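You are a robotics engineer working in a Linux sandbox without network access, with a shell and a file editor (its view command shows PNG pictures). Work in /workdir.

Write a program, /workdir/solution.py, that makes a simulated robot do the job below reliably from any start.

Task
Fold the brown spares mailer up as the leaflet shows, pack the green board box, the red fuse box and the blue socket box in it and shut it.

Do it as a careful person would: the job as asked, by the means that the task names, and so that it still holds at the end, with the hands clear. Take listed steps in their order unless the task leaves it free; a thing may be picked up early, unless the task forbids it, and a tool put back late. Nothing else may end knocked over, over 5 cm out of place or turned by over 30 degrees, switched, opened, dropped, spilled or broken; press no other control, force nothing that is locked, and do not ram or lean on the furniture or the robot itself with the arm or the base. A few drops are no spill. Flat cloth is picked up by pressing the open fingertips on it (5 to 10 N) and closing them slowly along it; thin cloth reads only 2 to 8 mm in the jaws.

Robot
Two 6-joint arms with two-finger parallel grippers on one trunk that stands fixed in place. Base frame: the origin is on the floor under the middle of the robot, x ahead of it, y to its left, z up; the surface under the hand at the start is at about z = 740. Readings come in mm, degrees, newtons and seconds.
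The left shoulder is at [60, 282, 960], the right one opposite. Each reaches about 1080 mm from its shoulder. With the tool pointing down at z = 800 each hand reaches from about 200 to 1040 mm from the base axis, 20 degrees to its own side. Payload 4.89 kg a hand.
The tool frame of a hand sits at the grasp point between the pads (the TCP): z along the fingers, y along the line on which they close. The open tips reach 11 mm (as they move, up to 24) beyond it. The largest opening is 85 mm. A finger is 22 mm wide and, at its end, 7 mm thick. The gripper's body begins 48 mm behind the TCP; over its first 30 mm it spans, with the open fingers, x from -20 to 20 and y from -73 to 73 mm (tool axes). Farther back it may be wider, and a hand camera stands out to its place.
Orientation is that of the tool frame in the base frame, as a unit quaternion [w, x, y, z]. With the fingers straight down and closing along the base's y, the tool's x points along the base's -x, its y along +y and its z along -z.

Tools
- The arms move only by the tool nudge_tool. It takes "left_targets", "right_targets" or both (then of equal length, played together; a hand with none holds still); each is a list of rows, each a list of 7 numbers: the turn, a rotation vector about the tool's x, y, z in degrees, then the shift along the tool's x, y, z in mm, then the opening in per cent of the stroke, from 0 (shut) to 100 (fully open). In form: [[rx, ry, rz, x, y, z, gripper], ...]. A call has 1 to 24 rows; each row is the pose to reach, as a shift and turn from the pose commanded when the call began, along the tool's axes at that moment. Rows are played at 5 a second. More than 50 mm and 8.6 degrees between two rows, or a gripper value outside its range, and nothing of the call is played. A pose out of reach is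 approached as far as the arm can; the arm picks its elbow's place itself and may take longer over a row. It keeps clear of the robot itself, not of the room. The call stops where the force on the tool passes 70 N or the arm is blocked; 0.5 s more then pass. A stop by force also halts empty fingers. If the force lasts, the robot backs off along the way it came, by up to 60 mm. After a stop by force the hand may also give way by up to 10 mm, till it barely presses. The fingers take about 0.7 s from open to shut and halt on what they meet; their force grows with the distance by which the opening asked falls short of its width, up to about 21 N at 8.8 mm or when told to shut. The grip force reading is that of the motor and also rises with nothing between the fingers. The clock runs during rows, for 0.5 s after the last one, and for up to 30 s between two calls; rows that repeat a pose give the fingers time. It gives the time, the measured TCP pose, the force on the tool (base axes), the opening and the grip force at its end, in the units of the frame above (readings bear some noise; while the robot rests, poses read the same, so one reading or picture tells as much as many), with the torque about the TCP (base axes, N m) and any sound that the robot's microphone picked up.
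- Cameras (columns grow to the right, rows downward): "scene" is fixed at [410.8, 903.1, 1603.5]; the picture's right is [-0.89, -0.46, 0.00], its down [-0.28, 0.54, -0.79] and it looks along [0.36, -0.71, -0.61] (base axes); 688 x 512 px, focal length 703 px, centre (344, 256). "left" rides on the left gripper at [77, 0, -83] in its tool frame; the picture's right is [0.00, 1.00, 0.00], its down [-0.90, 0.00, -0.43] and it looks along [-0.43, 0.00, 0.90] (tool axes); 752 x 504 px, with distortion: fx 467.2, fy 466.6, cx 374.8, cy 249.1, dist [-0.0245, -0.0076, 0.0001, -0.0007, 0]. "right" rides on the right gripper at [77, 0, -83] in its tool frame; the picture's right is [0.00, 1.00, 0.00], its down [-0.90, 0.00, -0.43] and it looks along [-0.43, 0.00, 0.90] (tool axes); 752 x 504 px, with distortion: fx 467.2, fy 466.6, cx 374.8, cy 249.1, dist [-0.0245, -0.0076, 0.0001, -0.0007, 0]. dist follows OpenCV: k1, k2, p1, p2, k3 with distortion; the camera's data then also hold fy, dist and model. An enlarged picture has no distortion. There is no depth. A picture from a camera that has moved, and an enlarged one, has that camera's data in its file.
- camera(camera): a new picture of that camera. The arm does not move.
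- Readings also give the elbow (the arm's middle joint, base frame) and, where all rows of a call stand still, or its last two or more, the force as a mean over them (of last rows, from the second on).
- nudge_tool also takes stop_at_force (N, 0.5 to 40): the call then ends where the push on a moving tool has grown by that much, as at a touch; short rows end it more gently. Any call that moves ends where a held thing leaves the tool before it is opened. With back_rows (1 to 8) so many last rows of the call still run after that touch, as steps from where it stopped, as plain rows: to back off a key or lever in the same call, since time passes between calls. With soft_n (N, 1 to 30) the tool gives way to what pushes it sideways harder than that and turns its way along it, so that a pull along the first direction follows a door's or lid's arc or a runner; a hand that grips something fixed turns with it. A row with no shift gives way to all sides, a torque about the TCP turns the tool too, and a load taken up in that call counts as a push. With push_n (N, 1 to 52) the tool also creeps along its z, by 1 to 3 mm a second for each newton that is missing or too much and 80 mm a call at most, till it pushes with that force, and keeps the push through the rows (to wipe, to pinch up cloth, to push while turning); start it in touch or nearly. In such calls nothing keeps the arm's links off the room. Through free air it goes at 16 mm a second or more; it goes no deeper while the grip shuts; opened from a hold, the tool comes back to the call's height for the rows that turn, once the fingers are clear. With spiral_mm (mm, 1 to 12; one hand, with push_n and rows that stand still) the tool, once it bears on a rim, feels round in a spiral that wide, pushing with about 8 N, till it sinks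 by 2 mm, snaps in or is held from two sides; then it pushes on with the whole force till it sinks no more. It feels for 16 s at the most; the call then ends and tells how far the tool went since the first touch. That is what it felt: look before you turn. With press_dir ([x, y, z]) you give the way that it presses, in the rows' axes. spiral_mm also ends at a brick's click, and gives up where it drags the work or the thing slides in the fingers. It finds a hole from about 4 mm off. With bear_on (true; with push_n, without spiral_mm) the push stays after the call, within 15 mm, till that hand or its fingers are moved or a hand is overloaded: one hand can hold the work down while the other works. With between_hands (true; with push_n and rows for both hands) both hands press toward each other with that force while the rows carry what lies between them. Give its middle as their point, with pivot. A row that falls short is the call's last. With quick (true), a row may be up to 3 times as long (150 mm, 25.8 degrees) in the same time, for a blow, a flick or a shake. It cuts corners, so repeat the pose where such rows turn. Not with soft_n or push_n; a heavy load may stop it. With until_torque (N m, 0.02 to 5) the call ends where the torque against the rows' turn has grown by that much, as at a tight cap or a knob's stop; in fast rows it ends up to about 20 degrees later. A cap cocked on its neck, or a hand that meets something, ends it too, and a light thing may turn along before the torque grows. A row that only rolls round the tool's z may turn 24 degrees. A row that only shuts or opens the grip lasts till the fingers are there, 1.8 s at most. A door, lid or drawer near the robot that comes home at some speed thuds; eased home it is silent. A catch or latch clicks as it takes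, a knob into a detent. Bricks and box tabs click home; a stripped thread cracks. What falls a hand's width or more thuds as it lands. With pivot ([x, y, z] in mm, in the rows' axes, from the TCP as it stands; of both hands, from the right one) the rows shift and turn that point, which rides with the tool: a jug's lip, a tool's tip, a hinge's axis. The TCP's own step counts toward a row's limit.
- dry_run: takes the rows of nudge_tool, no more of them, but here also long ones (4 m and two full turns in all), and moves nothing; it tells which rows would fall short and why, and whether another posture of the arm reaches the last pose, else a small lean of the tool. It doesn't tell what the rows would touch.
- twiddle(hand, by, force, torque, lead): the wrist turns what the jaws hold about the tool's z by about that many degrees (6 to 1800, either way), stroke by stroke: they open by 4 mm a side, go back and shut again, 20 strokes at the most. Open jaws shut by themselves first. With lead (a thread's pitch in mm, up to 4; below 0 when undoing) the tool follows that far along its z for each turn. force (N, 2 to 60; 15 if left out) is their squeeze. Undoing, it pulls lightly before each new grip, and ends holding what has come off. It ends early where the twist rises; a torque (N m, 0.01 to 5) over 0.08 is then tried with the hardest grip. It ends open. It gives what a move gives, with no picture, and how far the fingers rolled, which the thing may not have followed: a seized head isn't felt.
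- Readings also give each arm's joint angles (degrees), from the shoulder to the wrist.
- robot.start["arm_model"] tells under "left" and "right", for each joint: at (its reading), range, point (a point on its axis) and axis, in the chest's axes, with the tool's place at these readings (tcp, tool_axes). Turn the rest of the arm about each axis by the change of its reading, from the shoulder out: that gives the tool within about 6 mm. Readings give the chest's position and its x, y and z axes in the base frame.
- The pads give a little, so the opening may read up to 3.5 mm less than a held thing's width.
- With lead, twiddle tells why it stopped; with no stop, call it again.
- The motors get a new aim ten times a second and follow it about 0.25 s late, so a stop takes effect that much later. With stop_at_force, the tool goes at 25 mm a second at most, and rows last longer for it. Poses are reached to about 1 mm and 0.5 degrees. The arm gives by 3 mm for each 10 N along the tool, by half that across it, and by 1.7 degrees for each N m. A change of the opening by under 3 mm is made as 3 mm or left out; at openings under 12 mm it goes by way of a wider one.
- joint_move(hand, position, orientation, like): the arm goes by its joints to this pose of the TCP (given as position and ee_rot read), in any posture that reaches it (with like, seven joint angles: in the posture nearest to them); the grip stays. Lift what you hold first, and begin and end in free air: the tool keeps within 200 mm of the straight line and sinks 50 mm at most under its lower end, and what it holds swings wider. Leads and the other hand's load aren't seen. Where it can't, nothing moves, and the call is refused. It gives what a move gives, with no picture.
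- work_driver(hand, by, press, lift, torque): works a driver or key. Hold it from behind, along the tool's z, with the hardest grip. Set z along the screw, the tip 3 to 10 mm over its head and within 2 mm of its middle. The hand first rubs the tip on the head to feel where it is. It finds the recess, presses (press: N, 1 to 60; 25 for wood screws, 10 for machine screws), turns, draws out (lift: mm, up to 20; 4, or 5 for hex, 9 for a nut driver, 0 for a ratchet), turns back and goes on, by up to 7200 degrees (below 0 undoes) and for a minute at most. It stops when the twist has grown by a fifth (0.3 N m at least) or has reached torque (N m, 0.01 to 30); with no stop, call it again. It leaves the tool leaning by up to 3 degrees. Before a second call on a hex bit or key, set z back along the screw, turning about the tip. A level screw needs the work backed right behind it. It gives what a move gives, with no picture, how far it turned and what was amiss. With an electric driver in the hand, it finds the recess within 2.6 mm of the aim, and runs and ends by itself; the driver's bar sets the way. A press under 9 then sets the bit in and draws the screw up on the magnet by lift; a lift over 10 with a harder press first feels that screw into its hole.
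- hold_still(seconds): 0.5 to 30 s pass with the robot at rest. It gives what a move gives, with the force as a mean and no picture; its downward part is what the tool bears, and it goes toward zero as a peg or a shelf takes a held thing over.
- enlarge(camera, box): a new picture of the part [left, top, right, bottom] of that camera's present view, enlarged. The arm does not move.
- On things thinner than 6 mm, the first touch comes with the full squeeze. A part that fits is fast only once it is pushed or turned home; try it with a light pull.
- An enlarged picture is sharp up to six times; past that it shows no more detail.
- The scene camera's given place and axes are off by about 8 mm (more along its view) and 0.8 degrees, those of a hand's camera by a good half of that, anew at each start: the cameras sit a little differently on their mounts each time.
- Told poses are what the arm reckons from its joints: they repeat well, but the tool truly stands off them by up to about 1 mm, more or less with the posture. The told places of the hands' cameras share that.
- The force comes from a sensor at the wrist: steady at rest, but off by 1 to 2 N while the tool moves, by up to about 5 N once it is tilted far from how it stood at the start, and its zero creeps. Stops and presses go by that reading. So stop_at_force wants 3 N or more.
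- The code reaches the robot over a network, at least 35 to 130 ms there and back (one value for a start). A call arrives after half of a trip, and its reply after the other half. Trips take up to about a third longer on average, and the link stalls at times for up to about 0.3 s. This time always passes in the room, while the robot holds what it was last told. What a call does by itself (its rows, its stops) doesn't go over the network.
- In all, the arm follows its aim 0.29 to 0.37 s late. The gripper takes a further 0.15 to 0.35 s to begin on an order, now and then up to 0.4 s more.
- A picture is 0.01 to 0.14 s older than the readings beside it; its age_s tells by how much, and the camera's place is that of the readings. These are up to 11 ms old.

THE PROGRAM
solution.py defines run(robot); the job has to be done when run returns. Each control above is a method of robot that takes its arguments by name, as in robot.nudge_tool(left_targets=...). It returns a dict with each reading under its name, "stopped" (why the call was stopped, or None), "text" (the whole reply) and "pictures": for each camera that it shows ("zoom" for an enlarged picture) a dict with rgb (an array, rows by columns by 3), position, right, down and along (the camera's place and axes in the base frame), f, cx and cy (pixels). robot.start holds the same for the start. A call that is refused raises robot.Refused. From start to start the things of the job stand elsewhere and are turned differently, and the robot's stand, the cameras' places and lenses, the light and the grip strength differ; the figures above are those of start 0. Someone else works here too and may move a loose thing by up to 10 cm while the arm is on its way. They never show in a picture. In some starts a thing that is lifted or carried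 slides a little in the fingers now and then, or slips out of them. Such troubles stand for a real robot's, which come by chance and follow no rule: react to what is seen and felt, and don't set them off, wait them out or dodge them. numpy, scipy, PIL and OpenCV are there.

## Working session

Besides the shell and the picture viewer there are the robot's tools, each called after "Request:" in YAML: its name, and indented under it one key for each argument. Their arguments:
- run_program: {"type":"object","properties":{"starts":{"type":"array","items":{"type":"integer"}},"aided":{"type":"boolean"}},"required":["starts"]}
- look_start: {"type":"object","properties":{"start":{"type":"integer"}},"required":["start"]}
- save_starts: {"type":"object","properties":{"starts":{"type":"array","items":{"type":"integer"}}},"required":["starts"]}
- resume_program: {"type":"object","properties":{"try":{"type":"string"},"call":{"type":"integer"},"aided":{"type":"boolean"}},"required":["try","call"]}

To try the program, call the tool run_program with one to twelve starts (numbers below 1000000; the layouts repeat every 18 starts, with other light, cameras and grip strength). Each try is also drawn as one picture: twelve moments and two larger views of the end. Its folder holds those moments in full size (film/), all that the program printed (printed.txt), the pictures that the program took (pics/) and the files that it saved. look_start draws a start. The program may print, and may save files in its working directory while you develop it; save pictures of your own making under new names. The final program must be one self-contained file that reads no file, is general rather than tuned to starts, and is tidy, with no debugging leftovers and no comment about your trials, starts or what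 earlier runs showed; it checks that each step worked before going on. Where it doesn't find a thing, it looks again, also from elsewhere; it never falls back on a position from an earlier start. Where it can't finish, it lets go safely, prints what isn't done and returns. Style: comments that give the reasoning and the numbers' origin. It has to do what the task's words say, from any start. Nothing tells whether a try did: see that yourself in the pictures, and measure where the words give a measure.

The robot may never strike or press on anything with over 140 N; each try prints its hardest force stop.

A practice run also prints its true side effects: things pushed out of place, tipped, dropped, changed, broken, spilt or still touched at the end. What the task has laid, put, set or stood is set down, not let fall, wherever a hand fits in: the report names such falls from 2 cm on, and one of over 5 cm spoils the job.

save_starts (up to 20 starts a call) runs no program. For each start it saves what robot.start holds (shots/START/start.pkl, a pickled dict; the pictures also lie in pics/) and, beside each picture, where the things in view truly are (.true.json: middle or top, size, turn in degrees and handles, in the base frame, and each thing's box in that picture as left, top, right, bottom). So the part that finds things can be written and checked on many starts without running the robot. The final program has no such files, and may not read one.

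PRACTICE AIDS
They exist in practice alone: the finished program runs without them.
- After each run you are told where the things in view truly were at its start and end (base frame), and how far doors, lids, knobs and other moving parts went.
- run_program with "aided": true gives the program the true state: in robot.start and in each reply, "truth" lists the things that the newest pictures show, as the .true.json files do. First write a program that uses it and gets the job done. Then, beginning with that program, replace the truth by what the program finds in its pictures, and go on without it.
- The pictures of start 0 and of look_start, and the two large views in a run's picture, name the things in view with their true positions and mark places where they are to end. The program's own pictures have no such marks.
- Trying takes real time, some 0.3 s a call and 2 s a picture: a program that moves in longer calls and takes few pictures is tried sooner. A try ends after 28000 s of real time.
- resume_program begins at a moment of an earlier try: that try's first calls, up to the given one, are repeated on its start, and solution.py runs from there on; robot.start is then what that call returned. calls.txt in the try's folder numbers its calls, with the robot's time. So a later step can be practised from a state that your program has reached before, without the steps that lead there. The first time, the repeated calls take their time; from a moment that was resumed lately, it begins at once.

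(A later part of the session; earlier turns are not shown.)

View /tmp/scenes0.png

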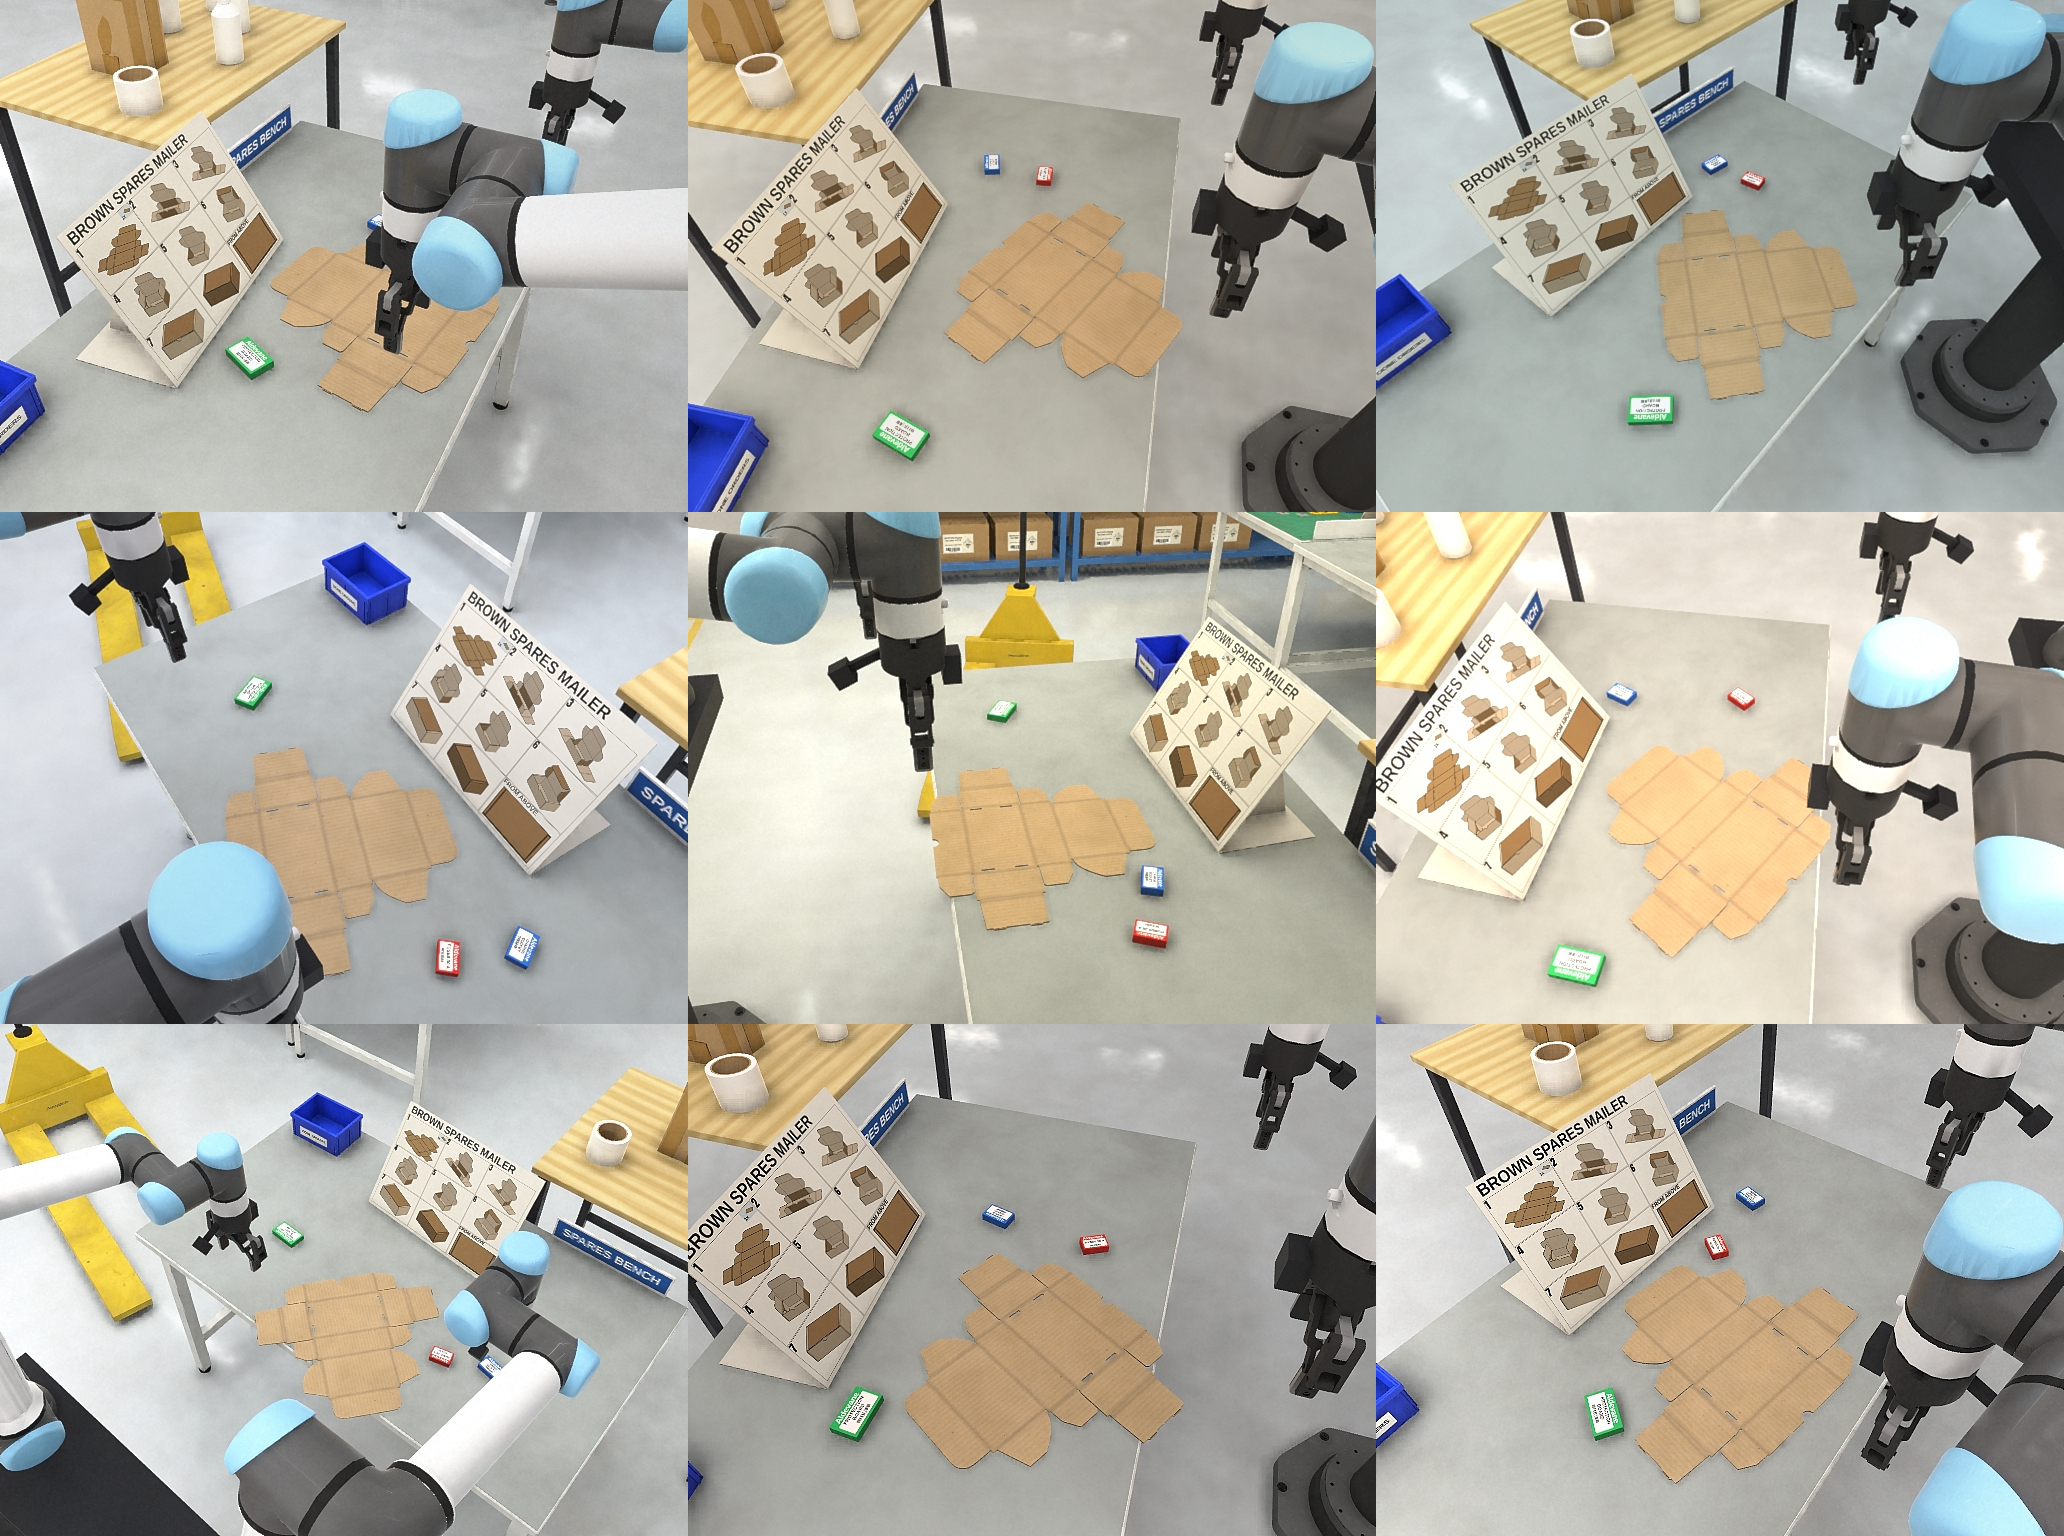

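View /tmp/scenes1.png

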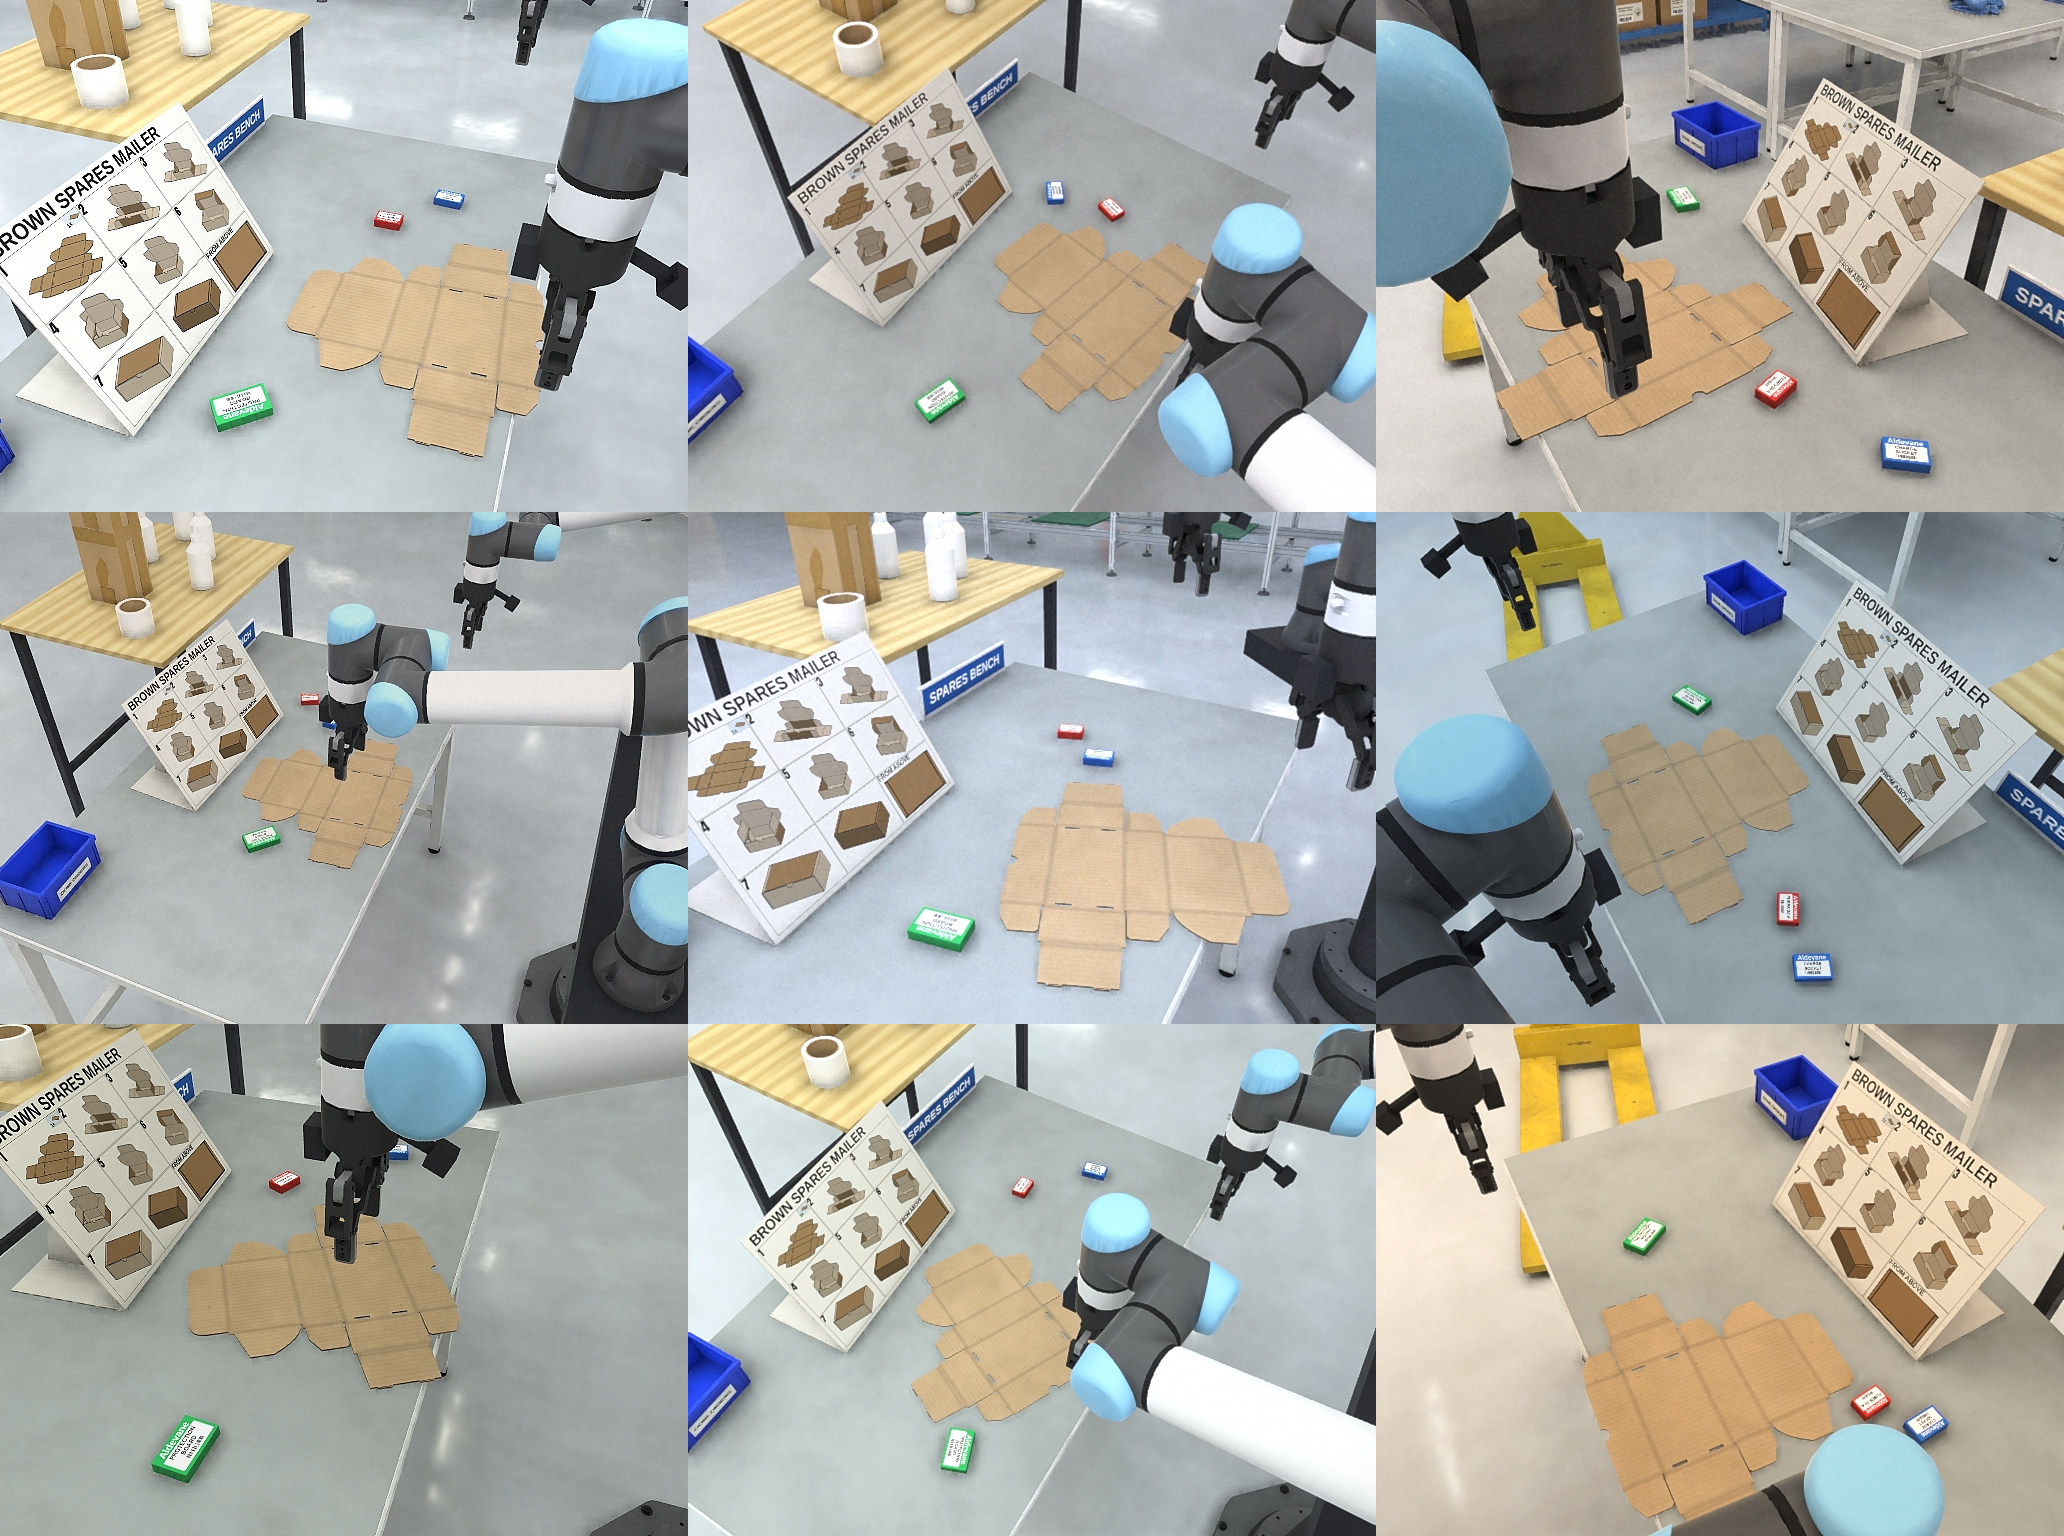

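```bash
mkdir -p /workdir/dev; cd /workdir; cat > solution.py <<'EOF'
import numpy as np, os, sys
from scipy.spatial.transform import Rotation as Rot

def pose(r, h):
    q = r[h+'_ee_rot']
    return np.array(r[h+'_position']), Rot.from_quat([q[1],q[2],q[3],q[0]]).as_matrix()

def quat(R):
    q = Rot.from_matrix(R).as_quat()
    return [q[3],q[0],q[1],q[2]]

def run(robot):
    print(os.getcwd(), sys.version)
    print([a for a in dir(robot) if not a.startswith('_')])
    D = np.diag([-1.,1,-1])
    # look at leaflet with the left camera
    R = Rot.from_euler('y', -35, degrees=True).as_matrix() @ D
    r = robot.joint_move(hand='left', position=[850,100,1080], orientation=quat(R))
    print(r['text'])
    r = robot.camera(camera='left')
    print(r['text'])
    for i in range(3):
        for j in range(3):
            pass
    r = robot.enlarge(camera='scene', box=[50,105,295,395])
    print(r['text'])
    R = Rot.from_euler('y', 25.5, degrees=True).as_matrix() @ D
    r = robot.joint_move(hand='left', position=[800,30,1080], orientation=quat(R))
    print(r['text'])
    r = robot.camera(camera='left')
    r = robot.camera(camera='scene')
    r = robot.camera(camera='right')
EOF
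```

```text
(no output)
```

Request:
run_program:
  starts: [0]
  aided: true

```text
start 0: the program crashed; ended at 2 s after 4 calls; force stops 0; side effects: none; picture: runs/002_start0/film.png
truly, at the start (base frame, mm): brown spares mailer middle [733.0, 28.0, 741.0], turned -97.0 degrees; green board box middle [936.0, 244.0, 748.0], turned 158.0 degrees; brown spares mailer inside top [737.0, 27.0, 743.0], turned -97.0 degrees; red fuse box middle [762.0, -258.0, 748.0], turned -60.0 degrees; blue socket box middle [898.0, -198.0, 748.0], turned -15.0 degrees; brown spares mailer right inner wall middle [709.0, -162.0, 741.0], turned to 0.0 degrees (shut 90.0, open 0.0); brown spares mailer left inner wall middle [758.0, 217.0, 741.0], turned to 0.0 degrees (shut 90.0, open 0.0); brown spares mailer left front ear middle [665.0, 151.0, 741.0], turned to -0.0 degrees (shut 90.0, open 0.0); brown spares mailer right wall top middle [713.0, -129.0, 741.0], turned to 0.0 degrees (shut 90.0, open 0.0); brown spares mailer right front ear middle [637.0, -75.0, 741.0], turned to -0.0 degrees (shut 90.0, open 0.0); brown spares mailer left wall top middle [753.0, 184.0, 741.0], turned to 0.0 degrees (shut 90.0, open 0.0); brown spares mailer right outer wall middle [718.0, -96.0, 741.0], turned to -0.0 degrees (shut 90.0, open 0.0); brown spares mailer left outer wall middle [749.0, 151.0, 741.0], turned to -0.0 degrees (shut 90.0, open 0.0); brown spares mailer right back ear middle [801.0, -96.0, 741.0], turned to 0.0 degrees (shut 90.0, open 0.0); brown spares mailer left back ear middle [830.0, 130.0, 741.0], turned to 0.0 degrees (shut 90.0, open 0.0); brown spares mailer front wall middle [650.0, 38.0, 741.0], turned to 0.0 degrees (shut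 90.0, open 0.0)
truly, at the end (base frame, mm): brown spares mailer middle [733.0, 28.0, 741.0], turned -97.0 degrees; green board box middle [936.0, 244.0, 748.0], turned 158.0 degrees; brown spares mailer inside top [737.0, 27.0, 743.0], turned -97.0 degrees; red fuse box middle [762.0, -258.0, 748.0], turned -60.0 degrees; blue socket box middle [898.0, -198.0, 748.0], turned -15.0 degrees; brown spares mailer right inner wall middle [709.0, -162.0, 741.0], turned to 0.0 degrees (shut 90.0, open 0.0); brown spares mailer right wall top middle [713.0, -129.0, 741.0], turned to 0.0 degrees (shut 90.0, open 0.0); brown spares mailer right front ear middle [637.0, -75.0, 741.0], turned to -0.0 degrees (shut 90.0, open 0.0); brown spares mailer right outer wall middle [718.0, -96.0, 741.0], turned to -0.0 degrees (shut 90.0, open 0.0); brown spares mailer left back ear middle [830.0, 130.0, 741.0], turned to 0.0 degrees (shut 90.0, open 0.0); brown spares mailer right back ear middle [801.0, -96.0, 741.0], turned to 0.0 degrees (shut 90.0, open 0.0); brown spares mailer left lid wing middle [913.0, 110.0, 741.0], turned to 0.0 degrees (shut 90.0, open 0.0); brown spares mailer back wall middle [817.0, 17.0, 741.0], turned to -0.0 degrees (shut 90.0, open 0.0); brown spares mailer lid middle [900.0, 6.0, 741.0], turned to -0.0 degrees (shut 90.0, open 0.0); brown spares mailer left outer wall middle [749.0, 151.0, 741.0], turned to -0.0 degrees (shut 90.0, open 0.0); brown spares mailer front wall middle [650.0, 38.0, 741.0], turned to 0.0 degrees (shut 90.0, open 0.0)
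truly, parts that move: brown spares mailer right inner wall turns from 90 (shut) to 0 (open) degrees: 0 at the start, 0 to 0 on the way, 0 at the end; brown spares mailer left inner wall turns from 90 (shut) to 0 (open) degrees: 0 at the start, 0 to 0 on the way, 0 at the end; brown spares mailer left front ear turns from 90 (shut) to 0 (open) degrees: -0 at the start, -0 to -0 on the way, -0 at the end; brown spares mailer right wall top turns from 90 (shut) to 0 (open) degrees: 0 at the start, 0 to 0 on the way, 0 at the end; brown spares mailer right front ear turns from 90 (shut) to 0 (open) degrees: -0 at the start, -0 to -0 on the way, -0 at the end; brown spares mailer left wall top turns from 90 (shut) to 0 (open) degrees: 0 at the start, 0 to 0 on the way, 0 at the end; brown spares mailer right outer wall turns from 90 (shut) to 0 (open) degrees: -0 at the start, -0 to -0 on the way, -0 at the end; brown spares mailer left outer wall turns from 90 (shut) to 0 (open) degrees: -0 at the start, -0 to -0 on the way, -0 at the end
/workdir/runs/002_start0 3.13.15 (main, Aug  5 2026, 12:25:43) [GCC 15.3.0]
['Refused', 'start']
clock: 1.5
left_position: [850.1, 99.6, 1079.9]
left_ee_rot: [0.299, -0.002, 0.954, 0.001]
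left_wrist_force: [1.5, 0.5, -0.1]
left_moment: [-0.04, 0.16, -0.06]
left_grip_width: 85.0
left_finger_force: 0.0
left_joint angles: [15.6, 35.6, 0.0, 66.5, 135.9, 98.9, 13.1]
left_elbow: [296.9, 347.0, 1305.0]
right_position: [592.5, -225.3, 982.8]
right_ee_rot: [0.0, 0.001, 1.0, 0.0]
right_wrist_force: [-0.1, 0.2, -0.1]
right_moment: [-0.03, -0.02, -0.01]
right_grip_width: 85.0
right_finger_force: 0.1
right_joint angles: [6.4, 12.1, 0.0, 100.5, 112.6, 90.0, 6.5]
right_elbow: [148.0, -403.0, 1376.2]
chest position: [0.0, -0.1, 959.9]
chest axes: [[1.0, -0.0003, 0.0], [0.0003, 1.0, 0.0], [0.0, 0.0, 1.0]]
taken
1.77 times; it has an f, cx and cy of its own
Traceback (most recent call last):
  File "solution.py", line 28, in run
    r = robot.joint_move(hand='left', position=[800,30,1080], orientation=quat(R))
Refused: it found no way there; nothing moved
```

```bash
cd /workdir; ls -R runs/002_start0; cat runs/002_start0/calls.txt
```

```text
runs/002_start0:
calls.txt
film
film.png
pics
printed.txt
solution.py

runs/002_start0/film:
00_0s.png
01_0s.png
02_0s.png
03_0s.png
04_0s.png
05_0s.png
06_2s.png
07_2s.png
08_2s.png
09_2s.png
10_2s.png
11_2s.png

runs/002_start0/pics:
000_left.json
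000_left.png
000_right.json
000_right.png
000_scene.json
000_scene.png
002_left.json
002_left.png
003_zoom.json
003_zoom.png
1 1.5 s joint_move
2 1.5 s camera
3 1.6 s enlarge
```

View /workdir/runs/002_start0/pics/002_left.png

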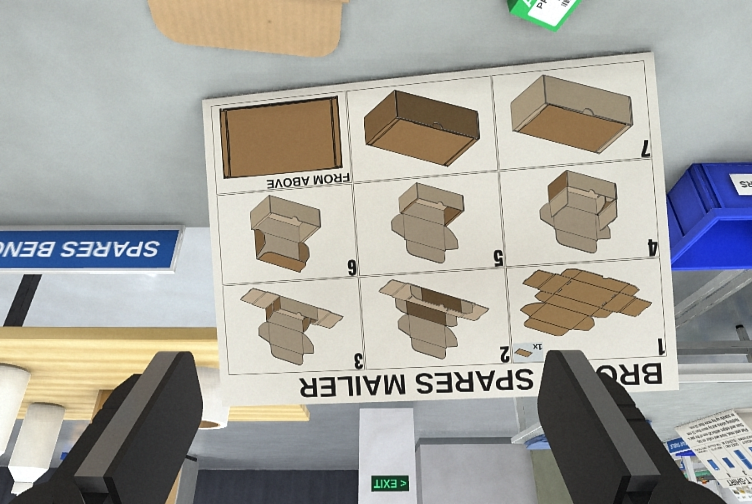

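View /workdir/runs/002_start0/film.png

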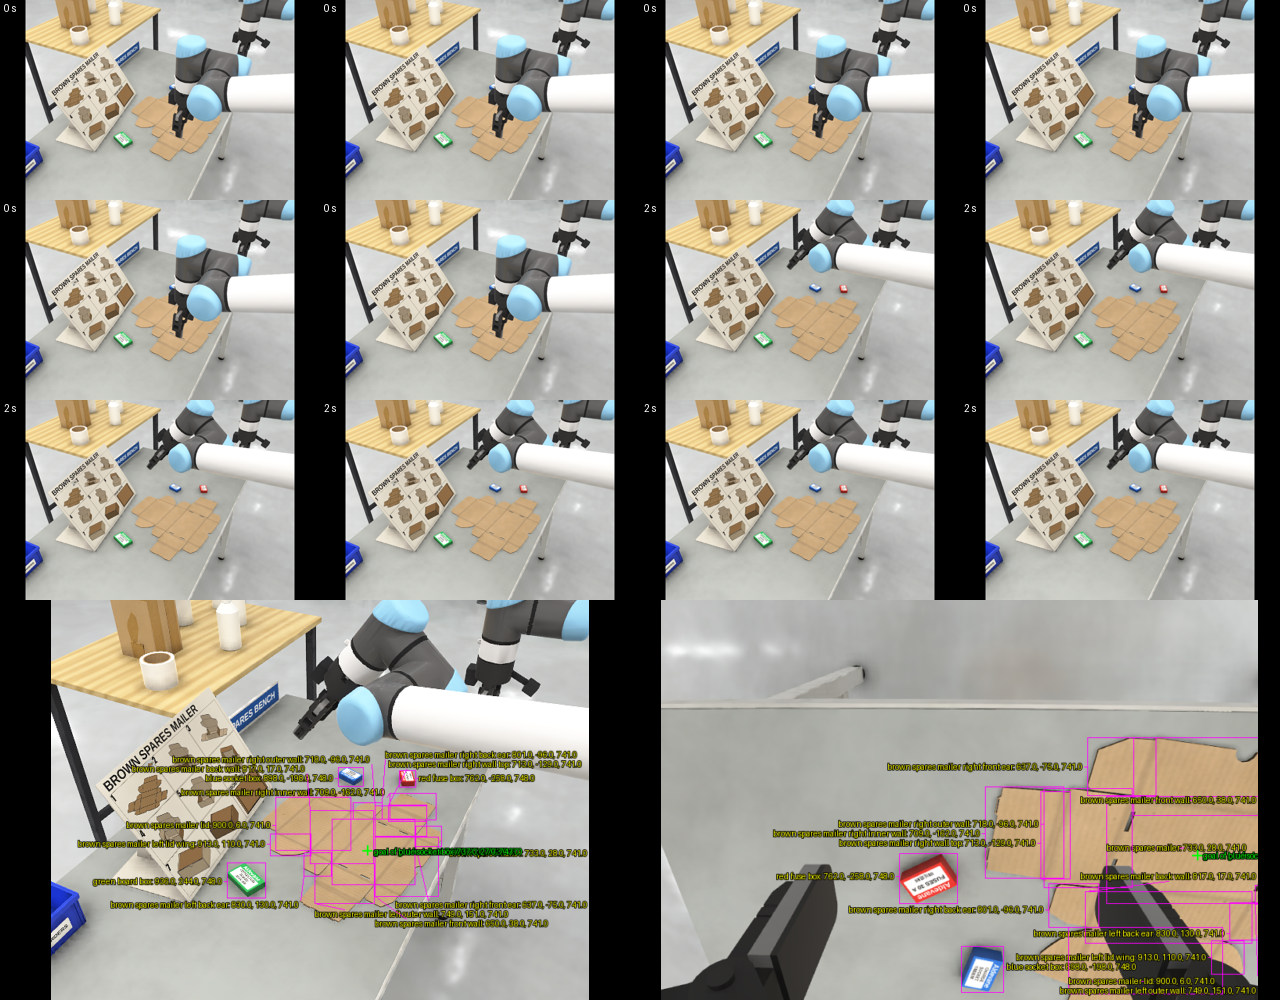

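```bash
cd /workdir; cat > solution.py <<'EOF'
import numpy as np, os, sys, json
from scipy.spatial.transform import Rotation as Rot

def quat(R):
    q = Rot.from_matrix(R).as_quat()
    return [q[3],q[0],q[1],q[2]]

def run(robot):
    D = np.diag([-1.,1,-1])
    R = Rot.from_euler('y', -35, degrees=True).as_matrix() @ D
    r = robot.joint_move(hand='left', position=[850,100,1080], orientation=quat(R))
    r = robot.camera(camera='left')
    for b in [(505,255,665,365),(360,270,510,370),(220,275,365,375),(500,160,660,270),(350,170,505,280),(210,185,360,285),(490,60,655,175),(345,75,500,185),(205,88,355,195)]:
        robot.enlarge(camera='left', box=list(b))
    r = robot.camera(camera='scene')
    json.dump(r['truth'], open('truth_scene.json','w'))
    r = robot.joint_move(hand='right', position=[500,-400,1000], orientation=quat(D))
    for p in [[800,30,1080],[780,30,1000],[750,30,900]]:
        for a in (25.5, 15, 0):
            R = Rot.from_euler('y', a, degrees=True).as_matrix() @ D
            try:
                r = robot.joint_move(hand='left', position=p, orientation=quat(R))
                print(p,a,r['left_joint angles'])
                r = robot.camera(camera='left')
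                json.dump(r['truth'], open('truth_%d_%d.json'%(p[2],a),'w'))
                break
            except robot.Refused as e:
                print(p,a,e)
EOF
```

```text
(no output)
```

Request:
run_program:
  starts: [0]
  aided: true

```text
start 0: the program ran to its end; ended at 9 s after 23 calls; force stops 0; side effects: none; picture: runs/003_start0/film.png
truly, at the start (base frame, mm): brown spares mailer middle [733.0, 28.0, 741.0], turned -97.0 degrees; green board box middle [936.0, 244.0, 748.0], turned 158.0 degrees; brown spares mailer inside top [737.0, 27.0, 743.0], turned -97.0 degrees; red fuse box middle [762.0, -258.0, 748.0], turned -60.0 degrees; blue socket box middle [898.0, -198.0, 748.0], turned -15.0 degrees; brown spares mailer right inner wall middle [709.0, -162.0, 741.0], turned to 0.0 degrees (shut 90.0, open 0.0); brown spares mailer left inner wall middle [758.0, 217.0, 741.0], turned to 0.0 degrees (shut 90.0, open 0.0); brown spares mailer left front ear middle [665.0, 151.0, 741.0], turned to -0.0 degrees (shut 90.0, open 0.0); brown spares mailer right wall top middle [713.0, -129.0, 741.0], turned to 0.0 degrees (shut 90.0, open 0.0); brown spares mailer right front ear middle [637.0, -75.0, 741.0], turned to -0.0 degrees (shut 90.0, open 0.0); brown spares mailer left wall top middle [753.0, 184.0, 741.0], turned to 0.0 degrees (shut 90.0, open 0.0); brown spares mailer right outer wall middle [718.0, -96.0, 741.0], turned to -0.0 degrees (shut 90.0, open 0.0); brown spares mailer left outer wall middle [749.0, 151.0, 741.0], turned to -0.0 degrees (shut 90.0, open 0.0); brown spares mailer right back ear middle [801.0, -96.0, 741.0], turned to 0.0 degrees (shut 90.0, open 0.0); brown spares mailer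 left back ear middle [830.0, 130.0, 741.0], turned to 0.0 degrees (shut 90.0, open 0.0); brown spares mailer front wall middle [650.0, 38.0, 741.0], turned to 0.0 degrees (shut 90.0, open 0.0)
truly, at the end (base frame, mm): brown spares mailer middle [733.0, 28.0, 741.0], turned -97.0 degrees; green board box middle [936.0, 244.0, 748.0], turned 158.0 degrees; brown spares mailer inside top [737.0, 27.0, 743.0], turned -97.0 degrees; red fuse box middle [762.0, -258.0, 748.0], turned -60.0 degrees; blue socket box middle [898.0, -198.0, 748.0], turned -15.0 degrees; brown spares mailer back wall middle [817.0, 17.0, 741.0], turned to -0.0 degrees (shut 90.0, open 0.0); brown spares mailer front wall middle [650.0, 38.0, 741.0], turned to 0.0 degrees (shut 90.0, open 0.0); brown spares mailer left outer wall middle [749.0, 151.0, 741.0], turned to -0.0 degrees (shut 90.0, open 0.0); brown spares mailer left back ear middle [830.0, 130.0, 741.0], turned to 0.0 degrees (shut 90.0, open 0.0); brown spares mailer right outer wall middle [718.0, -96.0, 741.0], turned to -0.0 degrees (shut 90.0, open 0.0); brown spares mailer right back ear middle [801.0, -96.0, 741.0], turned to 0.0 degrees (shut 90.0, open 0.0); brown spares mailer left front ear middle [665.0, 151.0, 741.0], turned to -0.0 degrees (shut 90.0, open 0.0); brown spares mailer lid middle [900.0, 6.0, 741.0], turned to -0.0 degrees (shut 90.0, open 0.0); brown spares mailer left wall top middle [753.0, 184.0, 741.0], turned to 0.0 degrees (shut 90.0, open 0.0); brown spares mailer right front ear middle [637.0, -75.0, 741.0], turned to -0.0 degrees (shut 90.0, open 0.0); brown spares mailer right wall top middle [713.0, -129.0, 741.0], turned to 0.0 degrees (shut 90.0, open 0.0)
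truly, parts that move: brown spares mailer right inner wall turns from 90 (shut) to 0 (open) degrees: 0 at the start, 0 to 0 on the way, 0 at the end; brown spares mailer left inner wall turns from 90 (shut) to 0 (open) degrees: 0 at the start, 0 to 0 on the way, 0 at the end; brown spares mailer left front ear turns from 90 (shut) to 0 (open) degrees: -0 at the start, -0 to -0 on the way, -0 at the end; brown spares mailer right wall top turns from 90 (shut) to 0 (open) degrees: 0 at the start, 0 to 0 on the way, 0 at the end; brown spares mailer right front ear turns from 90 (shut) to 0 (open) degrees: -0 at the start, -0 to -0 on the way, -0 at the end; brown spares mailer left wall top turns from 90 (shut) to 0 (open) degrees: 0 at the start, 0 to 0 on the way, 0 at the end; brown spares mailer right outer wall turns from 90 (shut) to 0 (open) degrees: -0 at the start, -0 to -0 on the way, -0 at the end; brown spares mailer left outer wall turns from 90 (shut) to 0 (open) degrees: -0 at the start, -0 to -0 on the way, -0 at the end
[800, 30, 1080] 25.5 it found no way there; nothing moved
[800, 30, 1080] 15 it found no way there; nothing moved
[800, 30, 1080] 0 [18.6, 56.7, 0.0, 14.0, 70.9, 90.0, 18.5]
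[780, 30, 1000] 25.5 it found no way there; nothing moved
[780, 30, 1000] 15 it found no way there; nothing moved
[780, 30, 1000] 0 [19.0, 48.0, 0.0, 42.3, 90.2, 90.0, 18.9]
[750, 30, 900] 25.5 [17.4, 67.3, 0.0, 17.4, 60.5, 82.6, 16.0]
```

```bash
cd /workdir; ls runs/003_start0/pics; python3 -c "
from PIL import Image
import glob
fs=sorted(glob.glob('runs/003_start0/pics/*zoom.png'))
W=Image.new('RGB',(3*660,3*460),'white')
for i,f in enumerate(fs):
    im=Image.open(f).rotate(180); print(im.size)
    im.thumbnail((660,460))
    W.paste(im,((i%3)*660,(i//3)*460))
W.save('/tmp/leaf.png')
"
```

```text
000_left.json
000_left.png
000_right.json
000_right.png
000_scene.json
000_scene.png
002_left.json
002_left.png
003_zoom.json
003_zoom.png
004_zoom.json
004_zoom.png
005_zoom.json
005_zoom.png
006_zoom.json
006_zoom.png
007_zoom.json
007_zoom.png
008_zoom.json
008_zoom.png
009_zoom.json
009_zoom.png
010_zoom.json
010_zoom.png
011_zoom.json
011_zoom.png
012_scene.json
012_scene.png
017_left.json
017_left.png
022_left.json
022_left.png
024_left.json
024_left.png
(752, 503)
(752, 503)
(752, 503)
(752, 503)
(752, 503)
(752, 503)
(752, 503)
(752, 503)
(752, 503)
```

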